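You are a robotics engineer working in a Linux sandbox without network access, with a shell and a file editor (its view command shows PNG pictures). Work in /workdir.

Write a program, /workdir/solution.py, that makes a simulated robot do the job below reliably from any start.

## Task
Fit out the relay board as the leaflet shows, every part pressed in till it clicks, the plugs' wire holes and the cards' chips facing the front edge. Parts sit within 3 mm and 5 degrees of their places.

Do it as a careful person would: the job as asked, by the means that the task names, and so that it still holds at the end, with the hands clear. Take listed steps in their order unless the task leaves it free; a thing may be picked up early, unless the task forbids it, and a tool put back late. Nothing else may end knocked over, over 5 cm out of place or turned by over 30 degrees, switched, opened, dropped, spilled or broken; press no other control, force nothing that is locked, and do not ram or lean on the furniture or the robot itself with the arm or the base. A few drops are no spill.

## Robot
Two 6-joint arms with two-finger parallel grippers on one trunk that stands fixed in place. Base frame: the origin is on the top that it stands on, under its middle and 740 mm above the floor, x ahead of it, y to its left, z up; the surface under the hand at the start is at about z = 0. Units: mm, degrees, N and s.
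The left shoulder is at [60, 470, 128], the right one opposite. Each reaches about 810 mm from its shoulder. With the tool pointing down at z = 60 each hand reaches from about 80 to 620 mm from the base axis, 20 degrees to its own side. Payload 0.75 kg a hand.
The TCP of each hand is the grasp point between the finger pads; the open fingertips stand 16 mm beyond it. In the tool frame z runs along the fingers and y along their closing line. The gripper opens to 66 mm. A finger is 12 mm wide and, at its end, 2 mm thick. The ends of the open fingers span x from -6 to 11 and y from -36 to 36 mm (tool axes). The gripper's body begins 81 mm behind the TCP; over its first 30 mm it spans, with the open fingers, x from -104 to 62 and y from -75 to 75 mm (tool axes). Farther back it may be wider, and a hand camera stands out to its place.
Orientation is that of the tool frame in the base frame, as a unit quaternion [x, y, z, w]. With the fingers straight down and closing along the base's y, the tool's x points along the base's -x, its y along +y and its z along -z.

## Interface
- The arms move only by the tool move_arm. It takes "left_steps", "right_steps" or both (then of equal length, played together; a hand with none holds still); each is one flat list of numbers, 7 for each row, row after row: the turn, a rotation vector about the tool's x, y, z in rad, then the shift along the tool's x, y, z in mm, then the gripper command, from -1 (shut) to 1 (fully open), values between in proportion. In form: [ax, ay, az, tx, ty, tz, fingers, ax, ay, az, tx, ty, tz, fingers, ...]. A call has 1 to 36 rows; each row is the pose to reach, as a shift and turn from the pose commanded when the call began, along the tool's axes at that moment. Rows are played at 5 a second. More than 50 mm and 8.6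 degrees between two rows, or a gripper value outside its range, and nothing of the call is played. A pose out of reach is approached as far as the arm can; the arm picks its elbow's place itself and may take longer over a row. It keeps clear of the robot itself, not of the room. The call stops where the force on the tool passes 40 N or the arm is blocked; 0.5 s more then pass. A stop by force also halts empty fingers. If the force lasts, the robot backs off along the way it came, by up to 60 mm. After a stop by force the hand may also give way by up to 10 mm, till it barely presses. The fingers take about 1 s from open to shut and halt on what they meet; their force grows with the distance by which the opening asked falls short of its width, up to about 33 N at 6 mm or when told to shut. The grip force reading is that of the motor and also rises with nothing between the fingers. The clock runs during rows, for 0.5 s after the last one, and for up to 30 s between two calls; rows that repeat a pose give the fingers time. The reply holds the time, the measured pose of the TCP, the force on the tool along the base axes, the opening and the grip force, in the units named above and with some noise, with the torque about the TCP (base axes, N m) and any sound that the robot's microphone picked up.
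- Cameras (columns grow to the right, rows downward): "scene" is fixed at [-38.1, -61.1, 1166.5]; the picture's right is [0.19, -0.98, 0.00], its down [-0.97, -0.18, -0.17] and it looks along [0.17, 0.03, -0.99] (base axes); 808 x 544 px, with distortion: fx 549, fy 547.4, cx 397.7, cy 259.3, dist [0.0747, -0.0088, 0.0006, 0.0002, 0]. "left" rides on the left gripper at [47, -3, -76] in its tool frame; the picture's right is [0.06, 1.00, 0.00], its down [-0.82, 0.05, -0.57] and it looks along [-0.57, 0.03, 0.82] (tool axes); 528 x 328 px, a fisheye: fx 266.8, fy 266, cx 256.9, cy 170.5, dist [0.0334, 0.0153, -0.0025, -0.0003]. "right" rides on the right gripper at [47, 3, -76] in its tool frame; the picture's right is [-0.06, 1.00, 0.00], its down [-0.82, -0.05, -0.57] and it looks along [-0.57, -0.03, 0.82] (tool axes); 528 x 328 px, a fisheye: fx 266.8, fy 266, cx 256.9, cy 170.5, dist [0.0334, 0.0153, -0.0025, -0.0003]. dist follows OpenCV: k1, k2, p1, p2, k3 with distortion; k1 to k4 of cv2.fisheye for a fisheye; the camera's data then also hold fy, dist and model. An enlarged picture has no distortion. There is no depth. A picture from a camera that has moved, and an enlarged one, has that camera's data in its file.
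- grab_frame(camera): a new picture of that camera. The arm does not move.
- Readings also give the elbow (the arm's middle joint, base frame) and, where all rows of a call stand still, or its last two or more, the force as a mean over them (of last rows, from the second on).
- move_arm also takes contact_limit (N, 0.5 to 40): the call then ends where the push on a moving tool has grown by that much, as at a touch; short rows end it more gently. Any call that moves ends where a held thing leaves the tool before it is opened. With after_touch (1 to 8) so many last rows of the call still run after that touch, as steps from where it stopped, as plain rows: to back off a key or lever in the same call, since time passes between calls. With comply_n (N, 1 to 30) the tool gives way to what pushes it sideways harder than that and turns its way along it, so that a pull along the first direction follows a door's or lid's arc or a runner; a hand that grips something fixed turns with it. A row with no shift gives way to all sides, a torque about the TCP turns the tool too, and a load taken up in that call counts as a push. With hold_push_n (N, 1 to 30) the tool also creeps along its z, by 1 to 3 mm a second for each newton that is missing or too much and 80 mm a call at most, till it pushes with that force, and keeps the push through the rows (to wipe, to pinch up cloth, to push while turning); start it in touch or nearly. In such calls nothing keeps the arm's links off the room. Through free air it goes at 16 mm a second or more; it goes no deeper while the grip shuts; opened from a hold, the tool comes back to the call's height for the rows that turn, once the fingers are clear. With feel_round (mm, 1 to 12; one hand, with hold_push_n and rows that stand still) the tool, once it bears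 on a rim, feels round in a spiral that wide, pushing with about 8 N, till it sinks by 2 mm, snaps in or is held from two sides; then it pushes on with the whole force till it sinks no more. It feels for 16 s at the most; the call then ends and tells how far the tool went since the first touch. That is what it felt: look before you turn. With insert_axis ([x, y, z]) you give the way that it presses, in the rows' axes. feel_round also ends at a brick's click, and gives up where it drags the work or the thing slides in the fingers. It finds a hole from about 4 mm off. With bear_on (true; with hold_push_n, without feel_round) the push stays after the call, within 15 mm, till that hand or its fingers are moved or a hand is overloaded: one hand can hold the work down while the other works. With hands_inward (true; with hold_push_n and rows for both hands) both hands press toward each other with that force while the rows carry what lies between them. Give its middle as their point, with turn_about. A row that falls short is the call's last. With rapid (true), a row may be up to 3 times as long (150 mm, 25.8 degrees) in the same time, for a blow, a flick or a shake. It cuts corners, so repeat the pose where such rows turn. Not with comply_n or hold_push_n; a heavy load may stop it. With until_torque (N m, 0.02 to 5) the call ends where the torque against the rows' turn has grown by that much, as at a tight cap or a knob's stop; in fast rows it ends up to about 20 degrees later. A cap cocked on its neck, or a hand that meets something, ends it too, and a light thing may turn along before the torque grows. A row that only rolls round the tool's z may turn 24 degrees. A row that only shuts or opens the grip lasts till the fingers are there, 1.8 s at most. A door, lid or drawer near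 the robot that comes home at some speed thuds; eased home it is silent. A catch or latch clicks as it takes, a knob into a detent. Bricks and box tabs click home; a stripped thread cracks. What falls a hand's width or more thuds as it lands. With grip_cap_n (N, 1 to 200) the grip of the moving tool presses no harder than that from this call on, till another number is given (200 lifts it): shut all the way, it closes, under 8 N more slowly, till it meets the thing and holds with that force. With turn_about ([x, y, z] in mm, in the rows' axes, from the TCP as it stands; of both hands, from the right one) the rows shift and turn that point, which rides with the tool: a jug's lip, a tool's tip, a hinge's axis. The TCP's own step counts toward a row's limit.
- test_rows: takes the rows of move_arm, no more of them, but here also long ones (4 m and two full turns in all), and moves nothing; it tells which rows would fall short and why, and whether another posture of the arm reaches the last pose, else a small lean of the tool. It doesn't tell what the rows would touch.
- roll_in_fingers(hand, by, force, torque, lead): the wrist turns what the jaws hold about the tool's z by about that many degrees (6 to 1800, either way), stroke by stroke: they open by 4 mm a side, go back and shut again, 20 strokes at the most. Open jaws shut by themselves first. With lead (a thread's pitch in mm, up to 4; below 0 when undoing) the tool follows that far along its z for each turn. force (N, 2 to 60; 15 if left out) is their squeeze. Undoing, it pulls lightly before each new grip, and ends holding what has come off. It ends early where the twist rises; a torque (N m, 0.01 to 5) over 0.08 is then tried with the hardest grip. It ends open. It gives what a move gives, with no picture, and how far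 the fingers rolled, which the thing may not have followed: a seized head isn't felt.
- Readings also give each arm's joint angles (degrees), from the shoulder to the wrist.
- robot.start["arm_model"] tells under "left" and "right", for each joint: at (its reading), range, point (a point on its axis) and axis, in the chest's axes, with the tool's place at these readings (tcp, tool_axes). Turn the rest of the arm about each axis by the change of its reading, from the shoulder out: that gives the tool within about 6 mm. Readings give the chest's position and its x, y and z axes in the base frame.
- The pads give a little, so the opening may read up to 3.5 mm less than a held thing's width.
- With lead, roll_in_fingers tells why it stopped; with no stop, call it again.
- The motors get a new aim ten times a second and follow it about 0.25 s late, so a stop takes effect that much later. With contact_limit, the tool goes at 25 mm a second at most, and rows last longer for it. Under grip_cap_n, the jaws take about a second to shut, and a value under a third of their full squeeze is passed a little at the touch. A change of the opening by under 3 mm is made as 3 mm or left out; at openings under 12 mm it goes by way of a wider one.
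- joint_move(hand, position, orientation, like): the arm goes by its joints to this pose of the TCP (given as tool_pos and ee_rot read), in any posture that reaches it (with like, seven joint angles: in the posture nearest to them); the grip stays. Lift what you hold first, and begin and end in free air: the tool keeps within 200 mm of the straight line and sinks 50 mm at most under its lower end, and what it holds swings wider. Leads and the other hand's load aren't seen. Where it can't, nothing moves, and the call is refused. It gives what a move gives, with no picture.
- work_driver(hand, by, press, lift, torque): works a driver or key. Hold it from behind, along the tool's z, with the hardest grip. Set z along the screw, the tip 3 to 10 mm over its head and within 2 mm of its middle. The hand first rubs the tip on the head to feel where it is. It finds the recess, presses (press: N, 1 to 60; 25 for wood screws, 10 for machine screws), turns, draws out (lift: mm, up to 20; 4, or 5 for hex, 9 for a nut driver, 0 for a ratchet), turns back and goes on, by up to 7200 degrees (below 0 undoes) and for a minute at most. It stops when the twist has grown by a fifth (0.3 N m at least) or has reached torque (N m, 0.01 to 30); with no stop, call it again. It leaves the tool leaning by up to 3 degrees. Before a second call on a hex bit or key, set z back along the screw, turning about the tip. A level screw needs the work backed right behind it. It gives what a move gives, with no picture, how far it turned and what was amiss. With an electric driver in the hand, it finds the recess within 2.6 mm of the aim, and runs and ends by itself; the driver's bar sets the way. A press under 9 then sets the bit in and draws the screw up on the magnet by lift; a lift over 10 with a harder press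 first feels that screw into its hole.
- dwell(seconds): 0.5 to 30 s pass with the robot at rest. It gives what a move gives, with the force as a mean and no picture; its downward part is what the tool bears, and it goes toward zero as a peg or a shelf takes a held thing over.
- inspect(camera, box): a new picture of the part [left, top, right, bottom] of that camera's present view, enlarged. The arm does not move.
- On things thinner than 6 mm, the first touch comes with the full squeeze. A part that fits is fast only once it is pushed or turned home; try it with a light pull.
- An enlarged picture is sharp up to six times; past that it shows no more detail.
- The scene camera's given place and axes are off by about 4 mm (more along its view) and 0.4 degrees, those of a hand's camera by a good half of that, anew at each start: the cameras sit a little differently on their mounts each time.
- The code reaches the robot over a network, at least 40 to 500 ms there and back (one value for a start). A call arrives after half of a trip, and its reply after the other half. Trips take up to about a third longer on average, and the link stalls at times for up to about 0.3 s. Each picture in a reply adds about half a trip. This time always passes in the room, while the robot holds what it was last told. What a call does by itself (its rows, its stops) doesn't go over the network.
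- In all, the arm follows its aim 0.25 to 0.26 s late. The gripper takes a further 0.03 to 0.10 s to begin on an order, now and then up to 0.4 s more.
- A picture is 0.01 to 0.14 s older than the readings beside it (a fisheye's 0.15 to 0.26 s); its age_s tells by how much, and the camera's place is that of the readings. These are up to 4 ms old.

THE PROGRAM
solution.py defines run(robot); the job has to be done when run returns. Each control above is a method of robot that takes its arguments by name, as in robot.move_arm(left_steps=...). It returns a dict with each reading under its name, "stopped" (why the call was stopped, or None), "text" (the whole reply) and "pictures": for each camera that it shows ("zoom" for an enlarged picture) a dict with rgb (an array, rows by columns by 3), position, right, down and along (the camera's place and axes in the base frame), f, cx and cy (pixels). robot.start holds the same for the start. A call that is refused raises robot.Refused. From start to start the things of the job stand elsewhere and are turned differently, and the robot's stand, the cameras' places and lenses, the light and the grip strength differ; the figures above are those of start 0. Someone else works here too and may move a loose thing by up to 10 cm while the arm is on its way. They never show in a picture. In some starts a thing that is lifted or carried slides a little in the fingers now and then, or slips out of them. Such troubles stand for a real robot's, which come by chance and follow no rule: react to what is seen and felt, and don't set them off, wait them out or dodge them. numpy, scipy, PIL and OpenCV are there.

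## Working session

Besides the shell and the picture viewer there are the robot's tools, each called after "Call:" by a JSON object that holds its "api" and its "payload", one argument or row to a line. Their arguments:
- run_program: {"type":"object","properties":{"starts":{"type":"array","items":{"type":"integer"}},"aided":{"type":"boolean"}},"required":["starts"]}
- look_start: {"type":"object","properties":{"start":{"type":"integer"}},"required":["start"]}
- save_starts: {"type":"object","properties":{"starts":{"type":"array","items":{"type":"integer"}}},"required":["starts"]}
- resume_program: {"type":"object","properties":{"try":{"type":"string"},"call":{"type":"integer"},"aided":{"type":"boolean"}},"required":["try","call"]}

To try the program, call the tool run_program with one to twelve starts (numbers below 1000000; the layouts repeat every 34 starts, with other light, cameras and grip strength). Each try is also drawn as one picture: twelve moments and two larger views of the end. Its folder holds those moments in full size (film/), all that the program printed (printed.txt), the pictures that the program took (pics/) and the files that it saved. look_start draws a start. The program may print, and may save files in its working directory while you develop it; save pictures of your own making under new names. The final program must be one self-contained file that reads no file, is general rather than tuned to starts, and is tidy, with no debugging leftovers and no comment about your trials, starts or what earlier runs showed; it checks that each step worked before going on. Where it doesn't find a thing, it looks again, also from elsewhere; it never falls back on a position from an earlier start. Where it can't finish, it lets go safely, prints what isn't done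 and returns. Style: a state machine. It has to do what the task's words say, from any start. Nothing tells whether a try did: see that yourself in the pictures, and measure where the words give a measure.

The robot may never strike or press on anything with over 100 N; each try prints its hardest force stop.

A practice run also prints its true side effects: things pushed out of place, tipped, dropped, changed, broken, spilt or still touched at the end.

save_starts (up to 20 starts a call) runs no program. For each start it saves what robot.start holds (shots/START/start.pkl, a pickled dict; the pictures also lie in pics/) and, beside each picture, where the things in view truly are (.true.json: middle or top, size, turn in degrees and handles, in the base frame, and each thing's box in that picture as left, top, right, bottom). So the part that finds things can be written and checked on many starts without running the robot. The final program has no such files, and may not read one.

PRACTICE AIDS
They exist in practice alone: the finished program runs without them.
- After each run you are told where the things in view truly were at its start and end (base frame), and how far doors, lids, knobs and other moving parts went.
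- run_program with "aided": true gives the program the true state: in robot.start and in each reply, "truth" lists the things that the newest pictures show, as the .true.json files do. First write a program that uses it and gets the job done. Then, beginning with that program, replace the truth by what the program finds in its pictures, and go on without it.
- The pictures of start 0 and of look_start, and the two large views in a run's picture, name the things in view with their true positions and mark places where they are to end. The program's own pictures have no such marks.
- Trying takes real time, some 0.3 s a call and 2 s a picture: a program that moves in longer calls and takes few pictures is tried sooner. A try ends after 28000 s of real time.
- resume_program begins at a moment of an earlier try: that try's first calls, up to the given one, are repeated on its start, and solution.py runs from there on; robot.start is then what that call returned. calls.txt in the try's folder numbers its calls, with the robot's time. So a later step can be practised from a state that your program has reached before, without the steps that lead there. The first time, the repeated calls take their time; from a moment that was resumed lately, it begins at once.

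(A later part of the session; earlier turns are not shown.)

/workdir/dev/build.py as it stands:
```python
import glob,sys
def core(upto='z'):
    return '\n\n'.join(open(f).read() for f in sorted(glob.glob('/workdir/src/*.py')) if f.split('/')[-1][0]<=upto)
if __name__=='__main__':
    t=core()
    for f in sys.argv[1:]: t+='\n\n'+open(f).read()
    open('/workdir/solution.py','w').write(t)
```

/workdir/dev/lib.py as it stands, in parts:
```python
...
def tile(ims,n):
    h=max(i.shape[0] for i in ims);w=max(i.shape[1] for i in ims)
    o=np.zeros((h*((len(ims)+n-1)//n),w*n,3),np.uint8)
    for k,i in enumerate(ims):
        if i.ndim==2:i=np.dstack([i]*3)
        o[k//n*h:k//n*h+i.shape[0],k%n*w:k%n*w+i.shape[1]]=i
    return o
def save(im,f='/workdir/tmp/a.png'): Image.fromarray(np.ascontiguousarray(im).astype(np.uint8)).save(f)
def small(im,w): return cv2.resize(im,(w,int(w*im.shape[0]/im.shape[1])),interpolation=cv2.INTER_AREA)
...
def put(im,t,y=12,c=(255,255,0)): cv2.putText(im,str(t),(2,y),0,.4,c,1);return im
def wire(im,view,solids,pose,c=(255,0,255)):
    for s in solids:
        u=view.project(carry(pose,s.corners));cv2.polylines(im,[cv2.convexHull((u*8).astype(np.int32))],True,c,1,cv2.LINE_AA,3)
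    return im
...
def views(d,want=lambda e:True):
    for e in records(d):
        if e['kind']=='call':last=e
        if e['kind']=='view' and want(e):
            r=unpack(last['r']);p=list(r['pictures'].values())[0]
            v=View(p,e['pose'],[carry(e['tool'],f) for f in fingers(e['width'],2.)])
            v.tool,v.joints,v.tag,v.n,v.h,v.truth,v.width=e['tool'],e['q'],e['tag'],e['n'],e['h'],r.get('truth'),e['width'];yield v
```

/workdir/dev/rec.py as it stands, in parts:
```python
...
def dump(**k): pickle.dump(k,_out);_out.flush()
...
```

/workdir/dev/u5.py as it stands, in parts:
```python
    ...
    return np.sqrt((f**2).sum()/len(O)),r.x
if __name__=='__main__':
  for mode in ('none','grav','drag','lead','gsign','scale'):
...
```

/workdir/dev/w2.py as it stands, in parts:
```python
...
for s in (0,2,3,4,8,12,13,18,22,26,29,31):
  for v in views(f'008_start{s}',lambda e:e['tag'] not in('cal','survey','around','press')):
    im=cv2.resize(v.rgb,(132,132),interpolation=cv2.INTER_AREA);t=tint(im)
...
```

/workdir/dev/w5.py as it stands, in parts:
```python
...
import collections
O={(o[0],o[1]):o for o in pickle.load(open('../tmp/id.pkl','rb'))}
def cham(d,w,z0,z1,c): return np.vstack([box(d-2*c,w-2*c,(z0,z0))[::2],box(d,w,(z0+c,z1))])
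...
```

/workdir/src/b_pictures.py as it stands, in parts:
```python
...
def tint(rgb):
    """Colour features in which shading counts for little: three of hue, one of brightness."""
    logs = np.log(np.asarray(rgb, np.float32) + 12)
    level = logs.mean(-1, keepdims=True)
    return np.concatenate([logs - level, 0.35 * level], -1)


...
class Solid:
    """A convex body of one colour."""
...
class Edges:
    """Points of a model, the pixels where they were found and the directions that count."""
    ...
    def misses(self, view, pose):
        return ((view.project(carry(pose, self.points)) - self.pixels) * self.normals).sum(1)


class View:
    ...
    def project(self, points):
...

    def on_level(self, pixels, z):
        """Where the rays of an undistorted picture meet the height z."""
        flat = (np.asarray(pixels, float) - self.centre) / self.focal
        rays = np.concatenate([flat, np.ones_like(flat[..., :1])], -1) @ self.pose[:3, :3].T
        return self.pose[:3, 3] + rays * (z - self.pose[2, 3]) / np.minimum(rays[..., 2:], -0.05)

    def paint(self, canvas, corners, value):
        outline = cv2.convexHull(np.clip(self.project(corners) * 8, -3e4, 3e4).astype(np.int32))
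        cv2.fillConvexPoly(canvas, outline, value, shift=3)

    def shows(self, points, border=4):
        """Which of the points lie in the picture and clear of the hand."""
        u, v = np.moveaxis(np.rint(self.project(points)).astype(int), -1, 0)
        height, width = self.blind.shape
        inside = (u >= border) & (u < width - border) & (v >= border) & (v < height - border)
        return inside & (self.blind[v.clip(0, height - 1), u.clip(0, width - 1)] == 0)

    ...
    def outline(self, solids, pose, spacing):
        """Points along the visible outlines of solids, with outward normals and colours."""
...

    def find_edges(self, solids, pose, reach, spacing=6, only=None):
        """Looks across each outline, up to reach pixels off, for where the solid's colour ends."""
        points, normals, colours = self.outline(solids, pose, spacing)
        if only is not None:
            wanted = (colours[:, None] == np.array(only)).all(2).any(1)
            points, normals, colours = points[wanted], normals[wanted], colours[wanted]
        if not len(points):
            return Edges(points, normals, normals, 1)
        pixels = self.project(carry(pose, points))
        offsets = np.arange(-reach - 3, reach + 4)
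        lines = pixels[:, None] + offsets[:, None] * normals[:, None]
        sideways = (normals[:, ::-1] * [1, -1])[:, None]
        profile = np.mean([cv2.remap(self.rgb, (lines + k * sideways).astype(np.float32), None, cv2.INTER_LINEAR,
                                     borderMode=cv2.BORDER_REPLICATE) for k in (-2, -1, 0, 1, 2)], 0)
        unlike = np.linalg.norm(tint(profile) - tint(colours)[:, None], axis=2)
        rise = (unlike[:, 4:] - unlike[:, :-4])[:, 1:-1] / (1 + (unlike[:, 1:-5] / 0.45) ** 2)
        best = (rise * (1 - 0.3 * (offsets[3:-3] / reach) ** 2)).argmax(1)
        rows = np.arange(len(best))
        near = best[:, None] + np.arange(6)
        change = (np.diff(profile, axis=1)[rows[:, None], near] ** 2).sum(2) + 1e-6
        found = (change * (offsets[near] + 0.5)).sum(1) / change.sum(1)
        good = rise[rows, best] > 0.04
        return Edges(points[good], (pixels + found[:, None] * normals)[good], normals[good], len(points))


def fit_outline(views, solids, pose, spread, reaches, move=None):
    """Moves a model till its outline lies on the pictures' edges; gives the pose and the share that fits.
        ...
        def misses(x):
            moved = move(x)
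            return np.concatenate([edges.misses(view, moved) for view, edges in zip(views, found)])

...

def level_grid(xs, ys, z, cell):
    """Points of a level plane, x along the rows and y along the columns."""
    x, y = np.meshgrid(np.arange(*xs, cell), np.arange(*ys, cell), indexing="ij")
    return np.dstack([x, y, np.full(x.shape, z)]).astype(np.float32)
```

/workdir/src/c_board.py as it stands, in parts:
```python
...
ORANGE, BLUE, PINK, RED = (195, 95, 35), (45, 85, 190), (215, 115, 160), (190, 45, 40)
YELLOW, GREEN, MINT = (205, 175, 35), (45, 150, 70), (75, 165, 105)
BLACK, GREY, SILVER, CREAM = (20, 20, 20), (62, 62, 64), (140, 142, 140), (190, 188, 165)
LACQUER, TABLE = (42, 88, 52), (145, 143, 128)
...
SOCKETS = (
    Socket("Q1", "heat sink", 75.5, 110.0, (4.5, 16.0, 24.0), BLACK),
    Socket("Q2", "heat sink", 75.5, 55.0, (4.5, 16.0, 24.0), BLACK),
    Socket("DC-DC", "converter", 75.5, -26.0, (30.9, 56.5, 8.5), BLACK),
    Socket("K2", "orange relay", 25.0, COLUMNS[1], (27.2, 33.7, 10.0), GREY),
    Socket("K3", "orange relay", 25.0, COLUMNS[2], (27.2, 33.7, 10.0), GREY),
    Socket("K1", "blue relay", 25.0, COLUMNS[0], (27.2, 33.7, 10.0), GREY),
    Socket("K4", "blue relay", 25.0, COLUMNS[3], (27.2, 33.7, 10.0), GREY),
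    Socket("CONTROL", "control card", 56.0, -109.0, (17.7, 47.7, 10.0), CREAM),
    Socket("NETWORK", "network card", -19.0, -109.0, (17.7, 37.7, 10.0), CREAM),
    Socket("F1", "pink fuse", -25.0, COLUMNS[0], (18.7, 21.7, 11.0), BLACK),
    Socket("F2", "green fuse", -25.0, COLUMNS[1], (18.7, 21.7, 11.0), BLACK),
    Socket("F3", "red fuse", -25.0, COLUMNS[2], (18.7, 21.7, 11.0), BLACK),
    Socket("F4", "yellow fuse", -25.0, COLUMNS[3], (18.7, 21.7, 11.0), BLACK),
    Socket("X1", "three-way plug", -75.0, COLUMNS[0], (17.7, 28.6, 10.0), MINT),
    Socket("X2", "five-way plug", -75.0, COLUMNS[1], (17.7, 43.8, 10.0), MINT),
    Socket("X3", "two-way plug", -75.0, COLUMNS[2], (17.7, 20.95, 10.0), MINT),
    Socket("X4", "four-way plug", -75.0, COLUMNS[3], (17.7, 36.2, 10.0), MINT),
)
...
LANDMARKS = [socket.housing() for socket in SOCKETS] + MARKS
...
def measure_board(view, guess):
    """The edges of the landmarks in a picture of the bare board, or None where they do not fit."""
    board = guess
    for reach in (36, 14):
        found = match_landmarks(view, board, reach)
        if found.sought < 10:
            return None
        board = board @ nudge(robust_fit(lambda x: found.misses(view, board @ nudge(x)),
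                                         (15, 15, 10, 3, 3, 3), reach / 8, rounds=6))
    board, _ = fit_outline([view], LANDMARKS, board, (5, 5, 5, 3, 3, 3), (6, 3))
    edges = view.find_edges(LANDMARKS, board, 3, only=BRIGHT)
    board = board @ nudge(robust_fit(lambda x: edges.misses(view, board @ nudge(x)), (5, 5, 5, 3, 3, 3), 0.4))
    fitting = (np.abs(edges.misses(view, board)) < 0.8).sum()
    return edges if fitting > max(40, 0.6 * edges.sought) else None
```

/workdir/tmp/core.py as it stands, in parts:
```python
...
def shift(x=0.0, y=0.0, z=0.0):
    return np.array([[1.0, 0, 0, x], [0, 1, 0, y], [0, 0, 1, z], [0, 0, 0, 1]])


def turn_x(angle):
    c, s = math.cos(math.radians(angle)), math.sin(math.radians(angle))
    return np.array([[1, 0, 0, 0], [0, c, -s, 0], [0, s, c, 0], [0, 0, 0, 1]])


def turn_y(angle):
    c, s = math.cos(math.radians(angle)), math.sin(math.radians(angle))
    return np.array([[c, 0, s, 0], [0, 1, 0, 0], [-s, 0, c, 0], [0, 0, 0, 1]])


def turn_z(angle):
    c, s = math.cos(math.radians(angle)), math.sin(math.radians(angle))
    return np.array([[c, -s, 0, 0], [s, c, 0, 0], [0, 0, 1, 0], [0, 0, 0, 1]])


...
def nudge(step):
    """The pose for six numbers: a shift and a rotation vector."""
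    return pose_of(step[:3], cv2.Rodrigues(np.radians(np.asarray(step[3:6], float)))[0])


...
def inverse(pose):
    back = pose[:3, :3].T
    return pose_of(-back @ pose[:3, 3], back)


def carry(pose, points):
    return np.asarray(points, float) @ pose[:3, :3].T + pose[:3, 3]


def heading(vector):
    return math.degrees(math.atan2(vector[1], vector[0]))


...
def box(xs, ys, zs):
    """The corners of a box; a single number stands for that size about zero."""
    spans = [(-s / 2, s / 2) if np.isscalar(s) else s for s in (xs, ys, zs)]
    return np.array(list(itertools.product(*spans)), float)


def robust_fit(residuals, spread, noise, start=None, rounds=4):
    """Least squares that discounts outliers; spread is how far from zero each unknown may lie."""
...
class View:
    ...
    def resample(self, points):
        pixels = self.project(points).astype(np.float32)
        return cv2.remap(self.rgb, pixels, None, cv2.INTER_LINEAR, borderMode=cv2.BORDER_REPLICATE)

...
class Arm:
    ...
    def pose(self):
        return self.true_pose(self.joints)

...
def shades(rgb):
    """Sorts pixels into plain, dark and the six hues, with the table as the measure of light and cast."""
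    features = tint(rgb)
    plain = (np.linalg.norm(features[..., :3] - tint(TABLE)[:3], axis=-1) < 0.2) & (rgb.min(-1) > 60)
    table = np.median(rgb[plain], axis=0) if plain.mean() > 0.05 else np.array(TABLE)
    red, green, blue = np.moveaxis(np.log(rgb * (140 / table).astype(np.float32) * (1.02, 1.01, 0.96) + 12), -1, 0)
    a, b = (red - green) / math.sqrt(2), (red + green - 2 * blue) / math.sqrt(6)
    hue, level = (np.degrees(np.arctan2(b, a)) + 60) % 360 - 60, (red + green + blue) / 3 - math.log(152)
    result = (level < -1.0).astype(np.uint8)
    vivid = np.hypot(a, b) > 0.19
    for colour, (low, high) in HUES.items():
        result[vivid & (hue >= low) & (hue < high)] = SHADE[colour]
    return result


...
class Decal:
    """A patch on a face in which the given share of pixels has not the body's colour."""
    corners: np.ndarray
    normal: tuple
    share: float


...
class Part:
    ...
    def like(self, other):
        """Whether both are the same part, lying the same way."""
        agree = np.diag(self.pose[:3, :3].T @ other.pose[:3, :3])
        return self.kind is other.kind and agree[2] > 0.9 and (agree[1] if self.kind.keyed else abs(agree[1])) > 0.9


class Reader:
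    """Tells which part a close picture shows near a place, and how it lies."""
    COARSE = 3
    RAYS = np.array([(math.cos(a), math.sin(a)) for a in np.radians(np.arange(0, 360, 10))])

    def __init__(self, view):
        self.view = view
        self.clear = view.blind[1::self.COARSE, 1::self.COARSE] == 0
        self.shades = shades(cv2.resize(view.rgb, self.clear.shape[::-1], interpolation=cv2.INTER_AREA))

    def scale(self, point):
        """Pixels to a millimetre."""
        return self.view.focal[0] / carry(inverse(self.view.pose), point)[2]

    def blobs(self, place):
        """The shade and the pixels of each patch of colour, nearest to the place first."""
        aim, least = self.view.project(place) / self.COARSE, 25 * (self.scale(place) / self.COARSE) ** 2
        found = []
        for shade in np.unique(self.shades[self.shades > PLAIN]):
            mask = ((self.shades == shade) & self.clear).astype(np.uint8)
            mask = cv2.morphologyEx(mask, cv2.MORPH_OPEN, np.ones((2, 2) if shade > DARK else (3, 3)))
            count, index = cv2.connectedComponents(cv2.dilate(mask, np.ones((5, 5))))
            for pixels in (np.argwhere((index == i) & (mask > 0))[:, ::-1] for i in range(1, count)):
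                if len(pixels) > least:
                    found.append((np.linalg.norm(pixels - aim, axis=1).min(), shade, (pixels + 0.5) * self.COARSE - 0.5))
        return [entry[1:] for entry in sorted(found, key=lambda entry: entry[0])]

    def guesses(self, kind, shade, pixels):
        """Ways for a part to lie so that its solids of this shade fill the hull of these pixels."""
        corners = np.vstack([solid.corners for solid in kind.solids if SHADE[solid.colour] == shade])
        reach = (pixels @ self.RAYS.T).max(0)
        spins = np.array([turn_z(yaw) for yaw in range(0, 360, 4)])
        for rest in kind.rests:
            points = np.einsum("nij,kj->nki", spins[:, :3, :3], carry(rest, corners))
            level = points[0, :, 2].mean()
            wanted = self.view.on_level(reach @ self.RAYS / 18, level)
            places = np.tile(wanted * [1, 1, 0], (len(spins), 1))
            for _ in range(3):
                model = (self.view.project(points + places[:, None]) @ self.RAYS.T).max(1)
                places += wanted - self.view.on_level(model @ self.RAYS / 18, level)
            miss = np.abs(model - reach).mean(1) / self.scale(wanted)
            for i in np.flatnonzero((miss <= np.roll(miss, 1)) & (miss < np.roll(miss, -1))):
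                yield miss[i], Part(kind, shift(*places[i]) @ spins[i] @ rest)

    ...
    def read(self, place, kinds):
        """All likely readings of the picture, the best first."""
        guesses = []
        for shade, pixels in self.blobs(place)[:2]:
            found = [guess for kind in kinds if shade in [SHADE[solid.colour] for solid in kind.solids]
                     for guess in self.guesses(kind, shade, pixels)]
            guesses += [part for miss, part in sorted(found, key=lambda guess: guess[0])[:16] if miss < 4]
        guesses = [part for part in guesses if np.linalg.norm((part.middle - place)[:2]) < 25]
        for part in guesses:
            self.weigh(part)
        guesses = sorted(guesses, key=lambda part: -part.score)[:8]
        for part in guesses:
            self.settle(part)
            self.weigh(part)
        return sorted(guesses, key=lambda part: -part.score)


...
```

View /workdir/tmp/b.png

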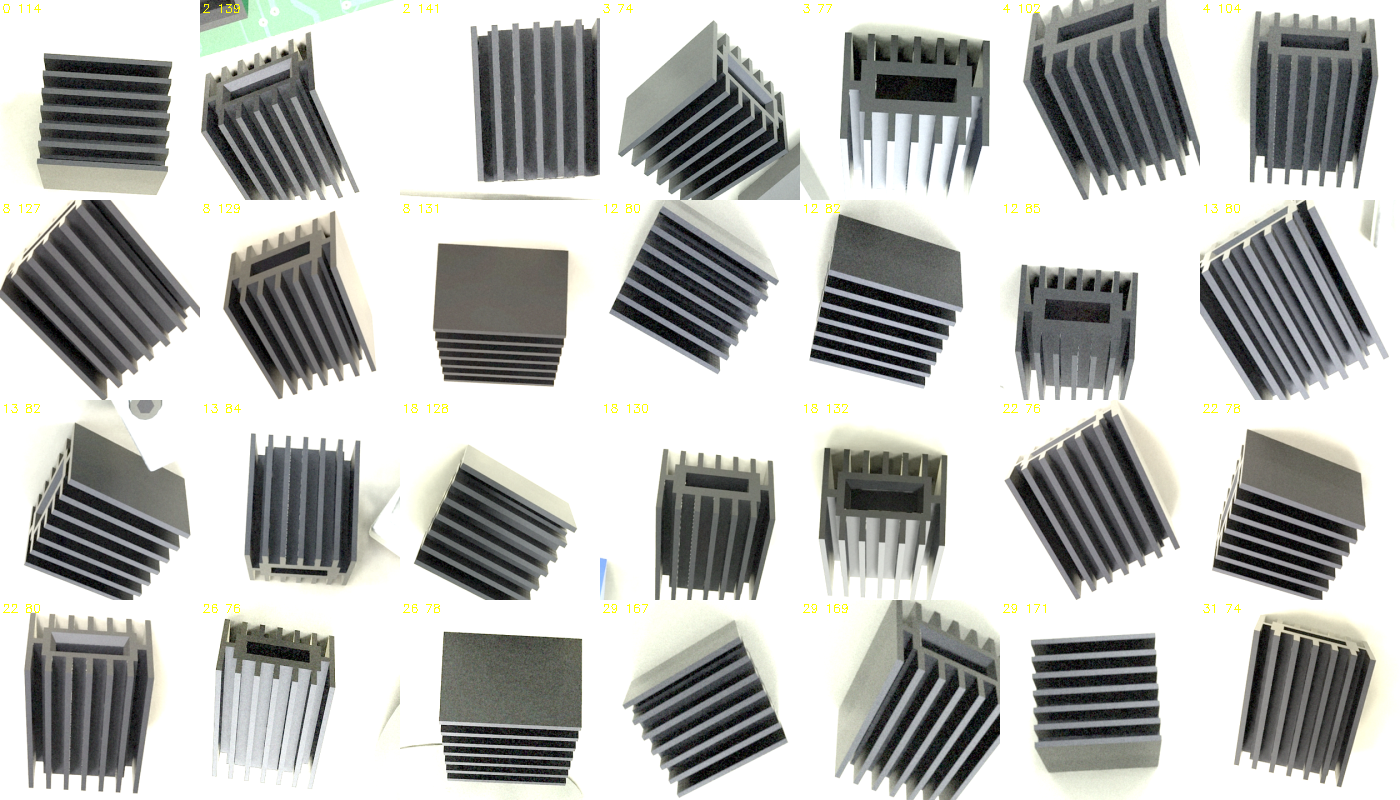

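```bash
cd /workdir; python - <<'E'
import re
p='src/b_pictures.py';t=open(p).read()
a=t.index('    def find_edges');b=t.index('def level_grid')
t=t[:a]+'''    def across(self, pixels, normals, offsets):
        """The colours along short lines through pixels."""
        lines = pixels[:, None] + offsets[:, None] * normals[:, None]
        sideways = (normals[:, ::-1] * [1, -1])[:, None]
        return np.mean([cv2.remap(self.rgb, (lines + k * sideways).astype(np.float32), None, cv2.INTER_LINEAR,
                                  borderMode=cv2.BORDER_REPLICATE) for k in (-2, -1, 0, 1, 2)], 0)

    def seek(self, points, normals, pose, reach, colours=None):
        """Looks up to reach pixels across a model's lines for where its colour ends, or for any change."""
        if not len(points):
            return Edges(points, normals, normals, 0)
        pixels = self.project(carry(pose, points))
        offsets = np.arange(-reach - 3, reach + 4)
        profile = self.across(pixels, normals, offsets)
        if colours is None:
            level = np.log(profile.mean(2) + 12)
            rise = np.minimum(np.abs(level[:, 4:] - level[:, :-4])[:, 1:-1], 1.0) ** 0.5 / 5
        else:
            unlike = np.linalg.norm(tint(profile) - tint(colours)[:, None], axis=2)
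            rise = (unlike[:, 4:] - unlike[:, :-4])[:, 1:-1] / (1 + (unlike[:, 1:-5] / 0.45) ** 2)
        best = (rise * (1 - 0.3 * (offsets[3:-3] / reach) ** 2)).argmax(1)
        rows = np.arange(len(best))
        near = best[:, None] + np.arange(6)
        change = (np.diff(profile, axis=1)[rows[:, None], near] ** 2).sum(2) + 1e-6
        found = (change * (offsets[near] + 0.5)).sum(1) / change.sum(1)
        good = rise[rows, best] > 0.04
        return Edges(points[good], (pixels + found[:, None] * normals)[good], normals[good], len(points))

    def find_edges(self, solids, pose, reach, only=None):
        points, normals, colours = self.outline(solids, pose, 6)
        wanted = slice(None) if only is None else (colours[:, None] == np.array(only)).all(2).any(1)
        return self.seek(points[wanted], normals[wanted], pose, reach, colours[wanted])

    def along(self, creases, pose):
        """Points a millimetre apart on the creases in sight, their normals, and which crease each is on."""
        eye = carry(inverse(pose), self.pose[:3, 3])
        points, ahead, indices = [np.zeros((0, 3))], [np.zeros((0, 3))], []
        for index, (a, b, normal) in enumerate(creases):
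            if (eye - a) @ normal > 0.2 * np.linalg.norm(eye - a):
                count = max(int(np.linalg.norm(b - a)) - 1, 1)
                points.append(a + (np.arange(count)[:, None] + 1) / (count + 1) * (b - a))
                ahead.append(points[-1] + (b - a) / 100)
                indices += [index] * count
        points, ahead = np.vstack(points), np.vstack(ahead)
        course = self.project(carry(pose, ahead)) - self.project(carry(pose, points))
        normals = course[:, ::-1] * [1, -1] / np.linalg.norm(course, axis=1, keepdims=True)
        seen = self.shows(carry(pose, points), 6)
        return points[seen], normals[seen], np.array(indices, int)[seen]


def fit_edges(view, find, move, spread, reaches):
    """Moves a model till its edges lie on the picture's; gives the pose and the share of them that fit."""
    x = np.zeros(len(spread))
    for reach in reaches:
        edges = find(move(x), reach)
        x = robust_fit(lambda x: edges.misses(view, move(x)), spread, 0.2 * reach, x, 3)
    return move(x), (np.abs(edges.misses(view, move(x))) < 1.5).sum() / max(edges.sought, 1)


'''+t[b:]
open(p,'w').write(t)
p='src/c_board.py';t=open(p).read()
t=t.replace('''    board, _ = fit_outline([view], LANDMARKS, board, (5, 5, 5, 3, 3, 3), (6, 3))
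''','''    board, _ = fit_edges(view, lambda pose, reach: view.find_edges(LANDMARKS, pose, reach),
                         lambda x: board @ nudge(x), (5, 5, 5, 3, 3, 3), (6, 3))
''')
open(p,'w').write(t)
E
cat > src/e_parts.py <<'E'
# ---------------------------------------------------------------- the parts
# A part's frame lies in the middle of its foot, z toward its top, x toward its back, y along its width.

PLAIN, DARK = 0, 1
HUES = {PINK: (-60, 14), RED: (14, 42), ORANGE: (42, 72), YELLOW: (72, 105), GREEN: (140, 215), BLUE: (215, 290)}
SHADE = {colour: index + 2 for index, colour in enumerate(HUES)}
SHADE.update({MINT: SHADE[GREEN], BLACK: DARK, SILVER: PLAIN})
UP, FRONT = np.array([0.0, 0, 1]), np.array([-1.0, 0, 0])


def shades(rgb):
    """Sorts pixels into plain, dark and the six hues, with the table as the measure of light and cast."""
    plain = (np.linalg.norm((tint(rgb) - tint(TABLE))[..., :3], axis=-1) < 0.2) & (rgb.min(-1) > 60)
    table = np.median(rgb[plain], axis=0) if plain.mean() > 0.05 else np.array(TABLE)
    red, green, blue = np.moveaxis(np.log(rgb * ((143, 141, 134) / table).astype(np.float32) + 12), -1, 0)
    a, b = (red - green) / math.sqrt(2), (red + green - 2 * blue) / math.sqrt(6)
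    hue = (np.degrees(np.arctan2(b, a)) + 60) % 360 - 60
    result = ((red + green + blue) / 3 < math.log(56)).astype(np.uint8)
    for colour, (low, high) in HUES.items():
        result[(np.hypot(a, b) > 0.19) & (hue >= low) & (hue < high)] = SHADE[colour]
    return result


@dataclass
class Decal:
    """A patch on a face in which the given share of pixels has not the body's colour."""
    corners: np.ndarray
    normal: np.ndarray
    share: float


def rim(corners, normal):
    """The four creases round a flat rectangle: two ends and the normal of its face each."""
    ring = np.unique(corners, axis=0)[[0, 1, 3, 2]]
    return [(a, b, normal) for a, b in zip(ring, np.roll(ring, -1, 0))]


def block(depth, width, height):
    """A box with a chamfer round its foot."""
    return np.vstack([box(depth - 2, width - 2, (0, 0))[::2], box(depth, width, (1, height))])


@dataclass(eq=False)
class Kind:
    """A sort of part. Its first solid is the one to grip; bite is how far the fingers reach down from its top."""
    name: str
    solids: list
    bite: float
    decals: list = field(default_factory=list)
    creases: list = field(default_factory=list)
    keyed: bool = False
    lean: float = 90.0

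    def __post_init__(self):
        self.corners = np.vstack([solid.corners for solid in self.solids])
        self.size = np.ptp(self.corners, axis=0)
        self.middle = UP * self.size[2] / 2
        self.shade = SHADE[self.solids[0].colour]
        turns = [np.eye(4), turn_y(self.lean)] + [turn_y(-self.lean)] * self.keyed
        if self.lean == 90:
            turns += [turn_x(90), turn_x(180)] + [turn_x(-90)] * self.keyed
        self.rests = [self.grounded(turn @ shift(*-self.middle)) for turn in turns]

    def grounded(self, pose):
        return shift(z=-carry(pose, self.corners)[:, 2].min()) @ pose

    def edges(self, view, pose, reach):
        if self.shade == PLAIN:
            return view.seek(*view.along(self.creases, pose)[:2], pose, reach)
        return view.find_edges(self.solids, pose, reach)


def relay(name, colour):
    return Kind(name, [Solid(block(21.5, 28.1, 34.1), colour)], 17, [Decal(box(13, 21, (34, 34)), UP, 0.35)])


def fuse(name, colour):
    solids = [Solid(block(13.1, 16.1, 25.4), colour), Solid(box(10.8, 13.8, (25.4, 26.6)), colour)]
    return Kind(name, solids, 13, [Decal(box(6, 10.5, (26.6, 26.6)), UP, 0.85)])


def plug(name, ways):
    width, places = 7.62 * ways, (np.arange(ways) - (ways - 1) / 2) * 7.62
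    disc = np.array([(2.5 * math.cos(a), 2.5 * math.sin(a), 25) for a in np.radians(np.arange(0, 360, 30))])
    screws = [Decal(disc + [1.9, y, 0], UP, 0.9) for y in places]
    holes = [Decal(box((-9, -9), 5.2, (11.2, 19)) + [0, y, 0], FRONT, 0.9) for y in places]
    solids = [Solid(box(17.7, width - 0.3, (9.5, 25)), MINT), Solid(block(12.1, width + 0.1, 9.5), MINT)]
    return Kind(name, solids, 12, screws + holes, keyed=True)


def card(name, colour, plug_width):
    solids = [Solid(box(1.55, 47.8, (11.1, 46)), colour), Solid(block(12, plug_width, 11.1), BLACK)]
    chips = [Decal(box((-1, -1), ys, zs), FRONT, share) for ys, zs, share in (
        ((-4, 21), (14, 42), 0.25), ((-20, -7), (26.3, 40.3), 0.92), ((-19, -7.7), (14.5, 20), 0.9))]
    return Kind(name, solids, 20, chips, keyed=True, lean=96.3)


def heat_sink():
    fins = [box(24, 1.3, (0, 34)) + [0, y, 0] for y in np.linspace(-14.35, 14.35, 7)]
    solids = [Solid(corners, BLACK) for corners in [box(10.6, 22.4, (0, 34)), box(2, 28, (0, 34))] + fins]
    creases = [crease for fin in fins for side in (-1, 1)
               for crease in rim(fin[fin[:, 0] == 12 * side], -side * FRONT)[::2]]
    return Kind("heat sink", solids, 18, creases=creases)


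def converter():
    body = box(25.4, 50.8, (0, 19))
    creases = rim(box(17, 36, (19, 19)), UP) + rim(body[body[:, 2] > 0], UP)
    for axis, side in itertools.product((0, 1), (-1, 1)):
        creases += rim(body[body[:, axis] * side > 0], np.eye(3)[axis] * side)
    return Kind("converter", [Solid(body, SILVER)], 8.5, creases=creases)


KINDS = {kind.name: kind for kind in (
    heat_sink(), converter(), relay("orange relay", ORANGE), relay("blue relay", BLUE),
    card("control card", GREEN, 42), card("network card", BLUE, 32),
    fuse("pink fuse", PINK), fuse("green fuse", GREEN), fuse("red fuse", RED), fuse("yellow fuse", YELLOW),
    plug("two-way plug", 2), plug("three-way plug", 3), plug("four-way plug", 4), plug("five-way plug", 5))}
FUNNEL = rim(box(7.5, 19, (0, 0)), -UP)
LETTERING = (11.8, 28.3)


@dataclass(eq=False)
class Part:
    """A part and its pose; score, cover and fit tell how well a picture bears that out."""
    kind: Kind
    pose: np.ndarray
    score: float = 0.0
    cover: float = 0.0
    fit: float = 0.0

    @property
    def corners(self):
        return carry(self.pose, self.kind.corners)

    @property
    def middle(self):
        return carry(self.pose, self.kind.middle)

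    @property
    def upright(self):
        return self.pose[2, 2] > 0.95

    def like(self, other):
        """Whether both are the same part, lying the same way."""
        agree = np.diag(self.pose[:3, :3].T @ other.pose[:3, :3])
        return self.kind is other.kind and agree[2] > 0.9 and (agree[1] if self.kind.keyed else abs(agree[1])) > 0.9


def lettering(rgb, scale):
    """Where a picture with this many pixels to a millimetre shows fine dark print."""
    level = np.log(cv2.GaussianBlur(rgb.max(-1), (0, 0), 0.15 * scale).astype(np.float32) + 12)
    size = int(3 * scale) | 1
    return cv2.morphologyEx(level, cv2.MORPH_BLACKHAT, np.ones((size, size), np.uint8)) > 0.5


def patches(mask, join):
    """The pixels of each patch of a mask; those less than join pixels apart count as one."""
    count, index = cv2.connectedComponents(cv2.dilate(mask.astype(np.uint8), np.ones((join, join), np.uint8)))
    pixels, owners = np.argwhere(mask), index[mask > 0]
    return [pixels[owners == i] for i in range(1, count)]


class Reader:
    """Tells which part a close picture shows near a place, and how it lies."""
    COARSE = 3
    RAYS = np.array([(math.cos(a), math.sin(a)) for a in np.radians(np.arange(0, 360, 10))])
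    SPINS = np.array([turn_z(yaw) for yaw in range(0, 360, 4)])

    def __init__(self, view):
        self.view = view
        self.clear = view.blind[1::self.COARSE, 1::self.COARSE] == 0
        self.shades = shades(cv2.resize(view.rgb, self.clear.shape[::-1], interpolation=cv2.INTER_AREA))

    def scale(self, point):
        """Pixels to a millimetre."""
        return self.view.focal[0] / carry(inverse(self.view.pose), point)[2]

    def blobs(self, place):
        """The shade and the pixels of each patch of colour, nearest to the place first."""
        aim, scale = self.view.project(place), self.scale(place) / self.COARSE
        found = []
        for shade in np.unique(self.shades[self.shades > PLAIN]):
            mask = ((self.shades == shade) & self.clear).astype(np.uint8)
            mask = cv2.morphologyEx(mask, cv2.MORPH_OPEN, np.ones((2, 2), np.uint8), anchor=(0, 0))
            found += [(shade, (pixels[:, ::-1] + 1.5) * self.COARSE - 0.5) for pixels in patches(mask, 5)
                      if len(pixels) > 25 * scale ** 2]
        return sorted(found, key=lambda blob: np.linalg.norm(blob[1] - aim, axis=1).min())

    def guesses(self, kind, shade, pixels):
        """Ways for a part to lie so that its solids of this shade fill the hull of these pixels."""
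        corners = np.vstack([solid.corners for solid in kind.solids if SHADE[solid.colour] == shade])
        reach = (pixels @ self.RAYS.T).max(0)
        for rest in kind.rests:
            points = np.einsum("nij,kj->nki", self.SPINS[:, :3, :3], carry(rest, corners))
            level = points[0, :, 2].mean()
            wanted = self.view.on_level(reach @ self.RAYS / 18, level)
            places = np.tile(wanted * [1, 1, 0], (len(points), 1))
            for _ in range(3):
                model = (self.view.project(points + places[:, None]) @ self.RAYS.T).max(1)
                places += wanted - self.view.on_level(model @ self.RAYS / 18, level)
            miss = np.abs(model - reach).mean(1) / self.scale(wanted)
            for i in np.flatnonzero((miss <= np.roll(miss, 1)) & (miss < np.roll(miss, -1))):
                yield miss[i], Part(kind, shift(*places[i]) @ self.SPINS[i] @ rest)

    def converters(self, place):
        """A converter under each patch of print that has the size of its lettering."""
        kind, scale = KINDS["converter"], self.scale(place)
        for pixels in patches(lettering(self.view.rgb, scale) & (self.view.blind == 0), int(4 * scale)):
            points = self.view.on_level(pixels[:, ::-1], kind.size[2])[:, :2].astype(np.float32)
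            (x, y), size, yaw = cv2.minAreaRect(points)
            if np.abs(np.sort(size) - LETTERING).max() < 2.0:
                yield Part(kind, shift(x, y) @ turn_z(yaw + 90 * (size[0] > size[1])))

    def settle(self, part, reaches=(2.0, 0.8, 0.4)):
        """Shifts and turns the part on the table till its edges fit; reaches are in mm."""
        middle, start = part.middle, part.pose
        part.pose, part.fit = fit_edges(
            self.view, lambda pose, reach: part.kind.edges(self.view, pose, reach),
            lambda x: shift(*(middle + [x[0], x[1], 0])) @ turn_z(x[2]) @ shift(*-middle) @ start,
            (6, 6, 12), [max(int(r * self.scale(middle)), 3) for r in reaches])

    def contrasts(self, creases, pose, span=0.5):
        """The step of brightness across each of the creases in sight."""
        points, normals, indices = self.view.along(creases, pose)
        if not len(points):
            return np.zeros(0)
        offsets = np.array([-span, span]) * self.scale(pose[:3, 3])
        level = np.log(self.view.across(self.view.project(carry(pose, points)), normals, offsets).mean(2) + 8)
        return np.array([abs(np.median(np.diff(level[indices == i]))) for i in np.unique(indices)])

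    def weigh(self, part):
        """Scores the part by the area of the picture that speaks for it, less what speaks against it."""
        view, kind = self.view, part.kind
        creases = np.minimum(self.contrasts(kind.creases, part.pose) / 0.25, 1)
        if kind.shade == PLAIN:
            part.cover, part.score = 1.0, 1000 + 50 * creases.sum()
            return
        owners = view.owners(kind.solids, part.pose)
        foreign = np.full(owners.shape, 0.04, np.float32)
        eye = carry(inverse(part.pose), view.pose[:3, 3])
        for decal in kind.decals:
            if (eye - decal.corners[0]) @ decal.normal > 0:
                view.paint(foreign, carry(part.pose, decal.corners), decal.share)
        owners, foreign = (a[1::self.COARSE, 1::self.COARSE] for a in (owners, foreign))
        inside = (owners >= 0) & self.clear
        seen, foreign = self.shades[inside], foreign[inside]
        matches = seen == np.array([SHADE[solid.colour] for solid in kind.solids])[owners[inside]]
        odds = np.where(matches, (1 - foreign) / 0.04, foreign / np.where(seen == DARK, 0.08, 0.9))
        part.score = np.log(odds).sum() * (self.COARSE / self.scale(part.middle)) ** 2 / 3.2
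        part.score += 15 * (creases - 0.4).sum()
        part.cover = matches[foreign < 0.1].sum() / max((foreign < 0.1).sum(), 1)

    def read(self, place, kinds):
        """All likely readings of the picture, the best first."""
        guesses = list(self.converters(place)) if KINDS["converter"] in kinds else []
        for shade, pixels in self.blobs(place)[:2]:
            found = [guess for kind in kinds if shade in [SHADE[solid.colour] for solid in kind.solids]
                     for guess in self.guesses(kind, shade, pixels)]
            guesses += [part for miss, part in sorted(found, key=lambda guess: guess[0])[:16] if miss < 4]
        guesses = [part for part in guesses if np.linalg.norm((part.middle - place)[:2]) < 25]
        for part in guesses:
            self.weigh(part)
        guesses = sorted(guesses, key=lambda part: -part.score)[:8]
        for part in guesses:
            self.settle(part)
            self.weigh(part)
        return sorted(guesses, key=lambda part: -part.score)
E
cd dev; cat > w3.py <<'E'
from lib import *
def kname(n):
    for k in KINDS:
        if all(w in n for w in k.split()):return k
def data(ss=(0,2,3,4,8,12,13,18,22,26,29,31),f=lambda n:True):
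  for s in ss:
    for v in views(f'008_start{s}',lambda e:e['tag'] not in('cal','survey','around','press') and f(e['tag'])):
        P=v.on_level([264,264],12);T=[t for t in (v.truth or []) if t['name']==v.tag]
        if not T:continue
        t=min(T,key=lambda t:np.linalg.norm(P-t['centre']))
        if np.linalg.norm(P-t['centre'])<40: yield s,v,t
if __name__=='__main__':
  out=[];bad=[];t0=time.process_time();n=0
  for s,v,t in data():
    R=Reader(v);L=R.read(np.array(t['centre']),list(KINDS.values()));n+=1
    if not L: bad.append(put(small(v.rgb,150),f'{s} {v.n} none'));continue
    b=L[0];o=[p for p in L if not p.like(b)];m=b.score-(o[0].score if o else 0)
    tilt=math.degrees(math.acos(np.clip(b.pose[2,2],-1,1)));ok=b.kind.name==kname(t['name']) and abs(tilt-t['tilt'])<10 and abs(b.corners[:,2].max()-t['foot_top_z'][1])<1.6
    dy=(heading(b.pose[:3,1])-t['yaw']+180)%360-180
    out.append((s,v.n,v.tag,ok,b.kind.name,b.pose,b.score,m,b.fit,t,b.cover,dy))
    if not ok: bad.append(put(put(small(wire(v.rgb.copy(),v,b.kind.solids,b.pose),150),f'{s} {v.n} {b.kind.name[:9]}'),f'{b.score:.0f} {m:.0f} {b.fit:.2f} {b.cover:.2f}',26))
  print(n,len(bad),(time.process_time()-t0)/n);pickle.dump(out,open('../tmp/id.pkl','wb'))
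  save(tile(bad[:50],10))
  import collections
  G=collections.defaultdict(list)
  for o in out:
    if o[3]:G[o[4].split()[-1],o[9]['tilt']>5].append(o[6:9]+o[10:11])
  for g,L in sorted(G.items()):print(g,len(L),np.percentile(L,[0,10,25,50],axis=0).T.round(2).tolist()[1:])
E
python w3.py
```

```text
542 34 0.11224725028413285
('card', False) 45 [[0.0, 3.63, 21.96, 70.09], [0.44, 0.59, 0.7, 0.85], [0.72, 0.77, 0.79, 0.87]]
('card', True) 22 [[162.57, 167.75, 183.03, 230.33], [0.4, 0.68, 0.78, 0.84], [0.86, 0.9, 0.95, 0.95]]
('converter', False) 36 [[1261.29, 1301.12, 1352.19, 1399.07], [0.55, 0.64, 0.74, 0.84], [1.0, 1.0, 1.0, 1.0]]
('fuse', True) 126 [[0.46, 1.62, 3.31, 7.29], [0.39, 0.63, 0.82, 0.92], [0.76, 0.94, 0.97, 0.98]]
('plug', False) 60 [[2.93, 33.04, 51.37, 85.8], [0.12, 0.77, 0.84, 0.92], [0.68, 0.94, 0.95, 0.96]]
('plug', True) 72 [[0.0, 7.85, 19.13, 32.41], [0.6, 0.77, 0.86, 0.94], [0.92, 0.96, 0.97, 0.98]]
('relay', False) 63 [[2.01, 5.63, 8.95, 15.26], [0.61, 0.74, 0.91, 0.99], [0.88, 0.98, 0.99, 1.0]]
('relay', True) 56 [[0.05, 0.39, 1.98, 7.07], [0.46, 0.56, 0.77, 0.95], [0.97, 0.99, 0.99, 1.0]]
('sink', True) 28 [[0.0, 0.0, 0.0, 0.0], [0.22, 0.34, 0.5, 0.8], [0.4, 0.79, 0.88, 0.91]]
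```

View /workdir/tmp/a.png

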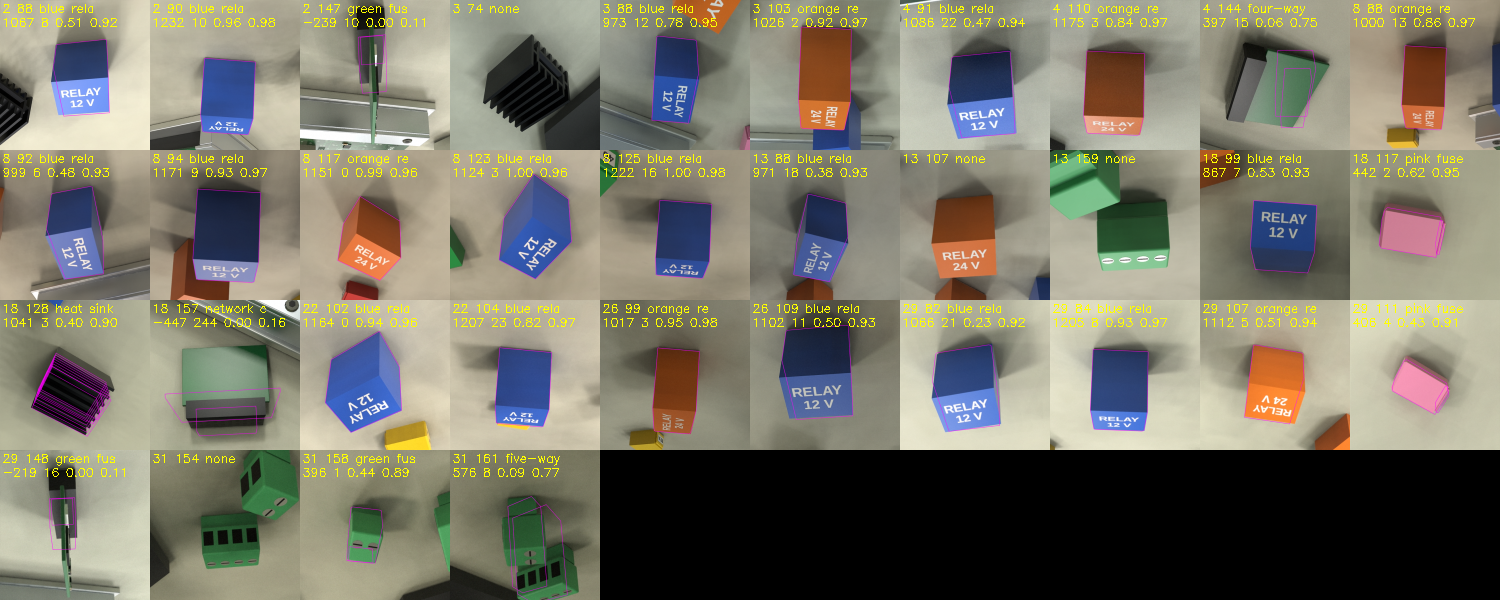

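```bash
cd /workdir; python - <<'E'
p='src/e_parts.py';t=open(p).read()
t=t.replace('''def shades(rgb):
    """Sorts pixels into plain, dark and the six hues, with the table as the measure of light and cast."""''','''def shades(rgb, detail=1):
    """Sorts pixels into plain, dark and the six hues, with the table as the measure of light and cast.

    Paler spots up to detail pixels wide count as plain."""''')
t=t.replace('''    for colour, (low, high) in HUES.items():
        result[(np.hypot(a, b) > 0.19) & (hue >= low) & (hue < high)] = SHADE[colour]
''','''    chroma = np.hypot(a, b)
    vivid = chroma > np.maximum(0.65 * cv2.morphologyEx(chroma, cv2.MORPH_CLOSE, np.ones((detail, detail))), 0.19)
    for colour, (low, high) in HUES.items():
        result[vivid & (hue >= low) & (hue < high)] = SHADE[colour]
''')
t=t.replace('''    def __init__(self, view):
        self.view = view
        self.clear = view.blind[1::self.COARSE, 1::self.COARSE] == 0
        self.shades = shades(cv2.resize(view.rgb, self.clear.shape[::-1], interpolation=cv2.INTER_AREA))

    def scale(self, point):
        """Pixels to a millimetre."""
        return self.view.focal[0] / carry(inverse(self.view.pose), point)[2]
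''','''    def __init__(self, view, place):
        self.view, self.place = view, place
        self.scale = view.scale(place)
        self.clear = view.blind[1::self.COARSE, 1::self.COARSE] == 0
        coarse = cv2.resize(view.rgb, self.clear.shape[::-1], interpolation=cv2.INTER_AREA)
        self.shades = shades(coarse, int(7 * self.scale / self.COARSE) | 1)
''')
t=t.replace('def blobs(self, place):','def blobs(self):').replace('self.view.project(place), self.scale(place) / self.COARSE','self.view.project(self.place), self.scale / self.COARSE')
t=t.replace('/ self.scale(wanted)','/ self.scale').replace('def converters(self, place):','def converters(self):').replace('''        kind, scale = KINDS["converter"], self.scale(place)
        for pixels in patches(lettering(self.view.rgb, scale) & (self.view.blind == 0), int(4 * scale)):''','''        kind = KINDS["converter"]
        for pixels in patches(lettering(self.view.rgb, self.scale) & (self.view.blind == 0), int(4 * self.scale)):''')
t=t.replace('self.scale(middle)','self.scale').replace('self.scale(pose[:3, 3])','self.scale').replace('self.scale(part.middle)','self.scale')
t=t.replace('part.score += 15 * (creases - 0.4).sum()','part.score += 15 * (creases - 0.4).sum() + 60 * part.fit')
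t=t.replace('def read(self, place, kinds):','def read(self, kinds, seeds=()):').replace('self.converters(place)','self.converters()').replace('self.blobs(place)','self.blobs()').replace('(part.middle - place)','(part.middle - self.place)')
t=t.replace('''        guesses = sorted(guesses, key=lambda part: -part.score)[:8]
''','''        guesses = sorted(guesses, key=lambda part: -part.score)[:8] + [Part(part.kind, part.pose) for part in seeds]
''')
open(p,'w').write(t)
p='src/b_pictures.py';t=open(p).read()
t=t.replace('''    def on_level(self''','''    def scale(self, point):
        """How many pixels a millimetre takes at this point."""
        return self.focal[0] / carry(inverse(self.pose), point)[2]

    def on_level(self''')
open(p,'w').write(t)
p='dev/w3.py';t=open(p).read()
t=t.replace("R=Reader(v);L=R.read(np.array(t['centre']),list(KINDS.values()))","R=Reader(v,np.array(t['centre']));L=R.read(list(KINDS.values()))")
open(p,'w').write(t)
E
cd dev; python w3.py; cat > w7.py <<'E'
from w3 import *
k=KINDS['heat sink']
for s,v,t in data(f=lambda n:'heat' in n):
    R=Reader(v,np.array(t['centre']));T=shift(*t['centre'][:2])@turn_z(t['yaw']-90)@k.rests[1];p=Part(k,T);R.settle(p,(4,2,.8,.4));R.weigh(p)
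    eye=carry(inverse(p.pose),v.pose[:3,3]);top=eye[2]>17;Q=p.pose@shift(z=34)@turn_y(180) if top else p.pose
    e=carry(inverse(Q),v.pose[:3,3]);c=-e[2]/np.linalg.norm(e)
    if c>.2:print(s,v.n,'top ' if top else 'FOOT',f'{c:.2f} {p.fit:.2f} {p.cover:.2f}',R.contrasts(FUNNEL,Q),R.contrasts(rim(box(5,16.4,(0,0)),-UP),Q))
E
python w7.py
```

```text
542 17 0.1314087461494465
('card', False) 45 [[0.0, 4.95, 25.02, 81.93], [0.44, 0.6, 0.7, 0.85], [0.69, 0.74, 0.78, 0.85]]
('card', True) 22 [[164.04, 168.27, 190.57, 231.64], [0.4, 0.68, 0.78, 0.84], [0.86, 0.9, 0.95, 0.95]]
('converter', False) 36 [[1261.45, 1303.35, 1343.34, 1396.29], [0.57, 0.64, 0.74, 0.84], [1.0, 1.0, 1.0, 1.0]]
('fuse', True) 123 [[0.18, 2.78, 6.2, 10.76], [0.39, 0.67, 0.83, 0.93], [0.76, 0.94, 0.97, 0.98]]
('plug', False) 60 [[45.63, 62.83, 72.81, 96.37], [0.45, 0.78, 0.84, 0.93], [0.91, 0.93, 0.94, 0.95]]
('plug', True) 72 [[0.0, 13.9, 27.67, 53.1], [0.6, 0.77, 0.86, 0.94], [0.92, 0.96, 0.97, 0.98]]
('relay', False) 84 [[8.38, 25.76, 37.7, 55.7], [0.47, 0.75, 0.88, 0.99], [0.88, 0.97, 0.99, 1.0]]
('relay', True) 56 [[0.01, 2.16, 3.88, 12.57], [0.5, 0.56, 0.81, 0.98], [0.97, 0.99, 0.99, 1.0]]
('sink', True) 27 [[0.0, 0.0, 0.0, 0.0], [0.3, 0.35, 0.54, 0.81], [0.4, 0.83, 0.88, 0.91]]
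2 139 FOOT 0.50 0.26 0.61 [0.18 0.04 0.01 0.01] [0.35 0.05 0.42 0.01]
3 74 FOOT 0.35 0.53 0.98 [0.67 0.11 0.   0.77] [1.3  0.28 0.01 0.35]
3 77 top  0.84 0.28 0.65 [0.02 0.01 1.03 0.03] [1.   1.22 0.02 1.12]
4 102 top  0.51 0.20 0.84 [0.01 0.02 0.05 0.74] [0.32 0.42 0.12 0.07]
4 104 top  0.54 0.19 0.78 [0.02 1.01 0.03 0.01] [0.15 0.02 0.01 0.24]
8 129 top  0.46 0.56 0.85 [0.12 0.53 0.1  0.  ] [0.93 0.1  0.94 0.05]
12 85 top  0.85 0.27 0.77 [0.12 0.05 0.02 1.4 ] [0.03 0.01 0.05 0.33]
13 84 top  0.29 0.77 0.96 [1.42 0.01 0.86 0.  ] [1.01 1.04 1.02 1.17]
18 130 top  0.57 0.43 0.84 [0.   0.09 1.1  0.04] [0.76 0.   0.2  0.07]
18 132 FOOT 0.85 0.41 0.58 [0.01 0.   0.22 0.01] [0.04 0.02 0.02 0.03]
22 80 FOOT 0.50 0.80 0.95 [0.94 0.22 0.32 0.39] [0.23 0.06 0.01 0.1 ]
26 76 top  0.52 0.20 0.22 [0.01 0.09 0.01 0.08] [0.35 0.01 0.   0.04]
29 169 FOOT 0.45 0.96 0.87 [1.25 0.81 0.02 0.  ] [0.09 0.17 0.04 0.17]
31 76 FOOT 0.50 0.14 0.82 [0.01 0.02 0.18 0.05] [0.02 0.01 0.09 0.54]
31 78 FOOT 0.31 0.30 0.96 [0.67 0.26 0.05 0.17] [0.8  0.24 0.12 0.06]
```

View /workdir/tmp/a.png

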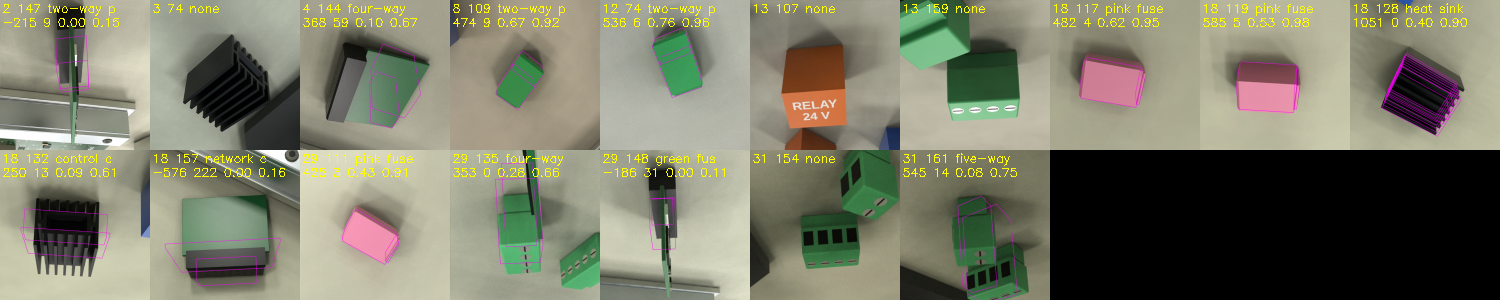

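```bash
cd /workdir/dev; cat > w8.py <<'E'
from w3 import *
k=KINDS['heat sink'];ims=[]
for s,v,t in data(f=lambda n:'heat' in n):
    if (s,v.n) not in((3,77),(4,104),(12,85),(18,132),(22,80),(2,139),(29,169),(8,129)):continue
    R=Reader(v,np.array(t['centre']));T=shift(*t['centre'][:2])@turn_z(t['yaw']-90)@k.rests[1];p=Part(k,T)
    B=Kind('b',[Solid(box(24,30,(0,34)),BLACK)],1);pb=Part(B,T);R.settle(pb,(4,2,.8));p.pose=pb.pose;R.settle(p,(.5,.4))
    eye=carry(inverse(p.pose),v.pose[:3,3]);top=eye[2]>17;Q=p.pose@shift(z=34)@turn_y(180) if top else p.pose
    a=np.arange(-18,18,.1);u,w=np.meshgrid(a,a);im=v.resample(carry(Q,np.dstack([w,u,0*u])));im=(255*np.clip(im/np.median(v.rgb)*1.6,0,1)**.6).astype(np.uint8)
    for c in [s_.corners for s_ in k.solids]+[box(5,16.4,1),box(7.5,19,1)]:
        for q in c[::2]: cv2.circle(im,(int(q[1]*10+180),int(q[0]*10+180)),2,(255,0,255),-1)
    ims.append(put(im,f'{s} {v.n} top={top} {pb.fit:.2f} {p.fit:.2f}',c=(255,0,0)))
save(tile(ims,4))
E
python w8.py
```

```text
(no output)
```

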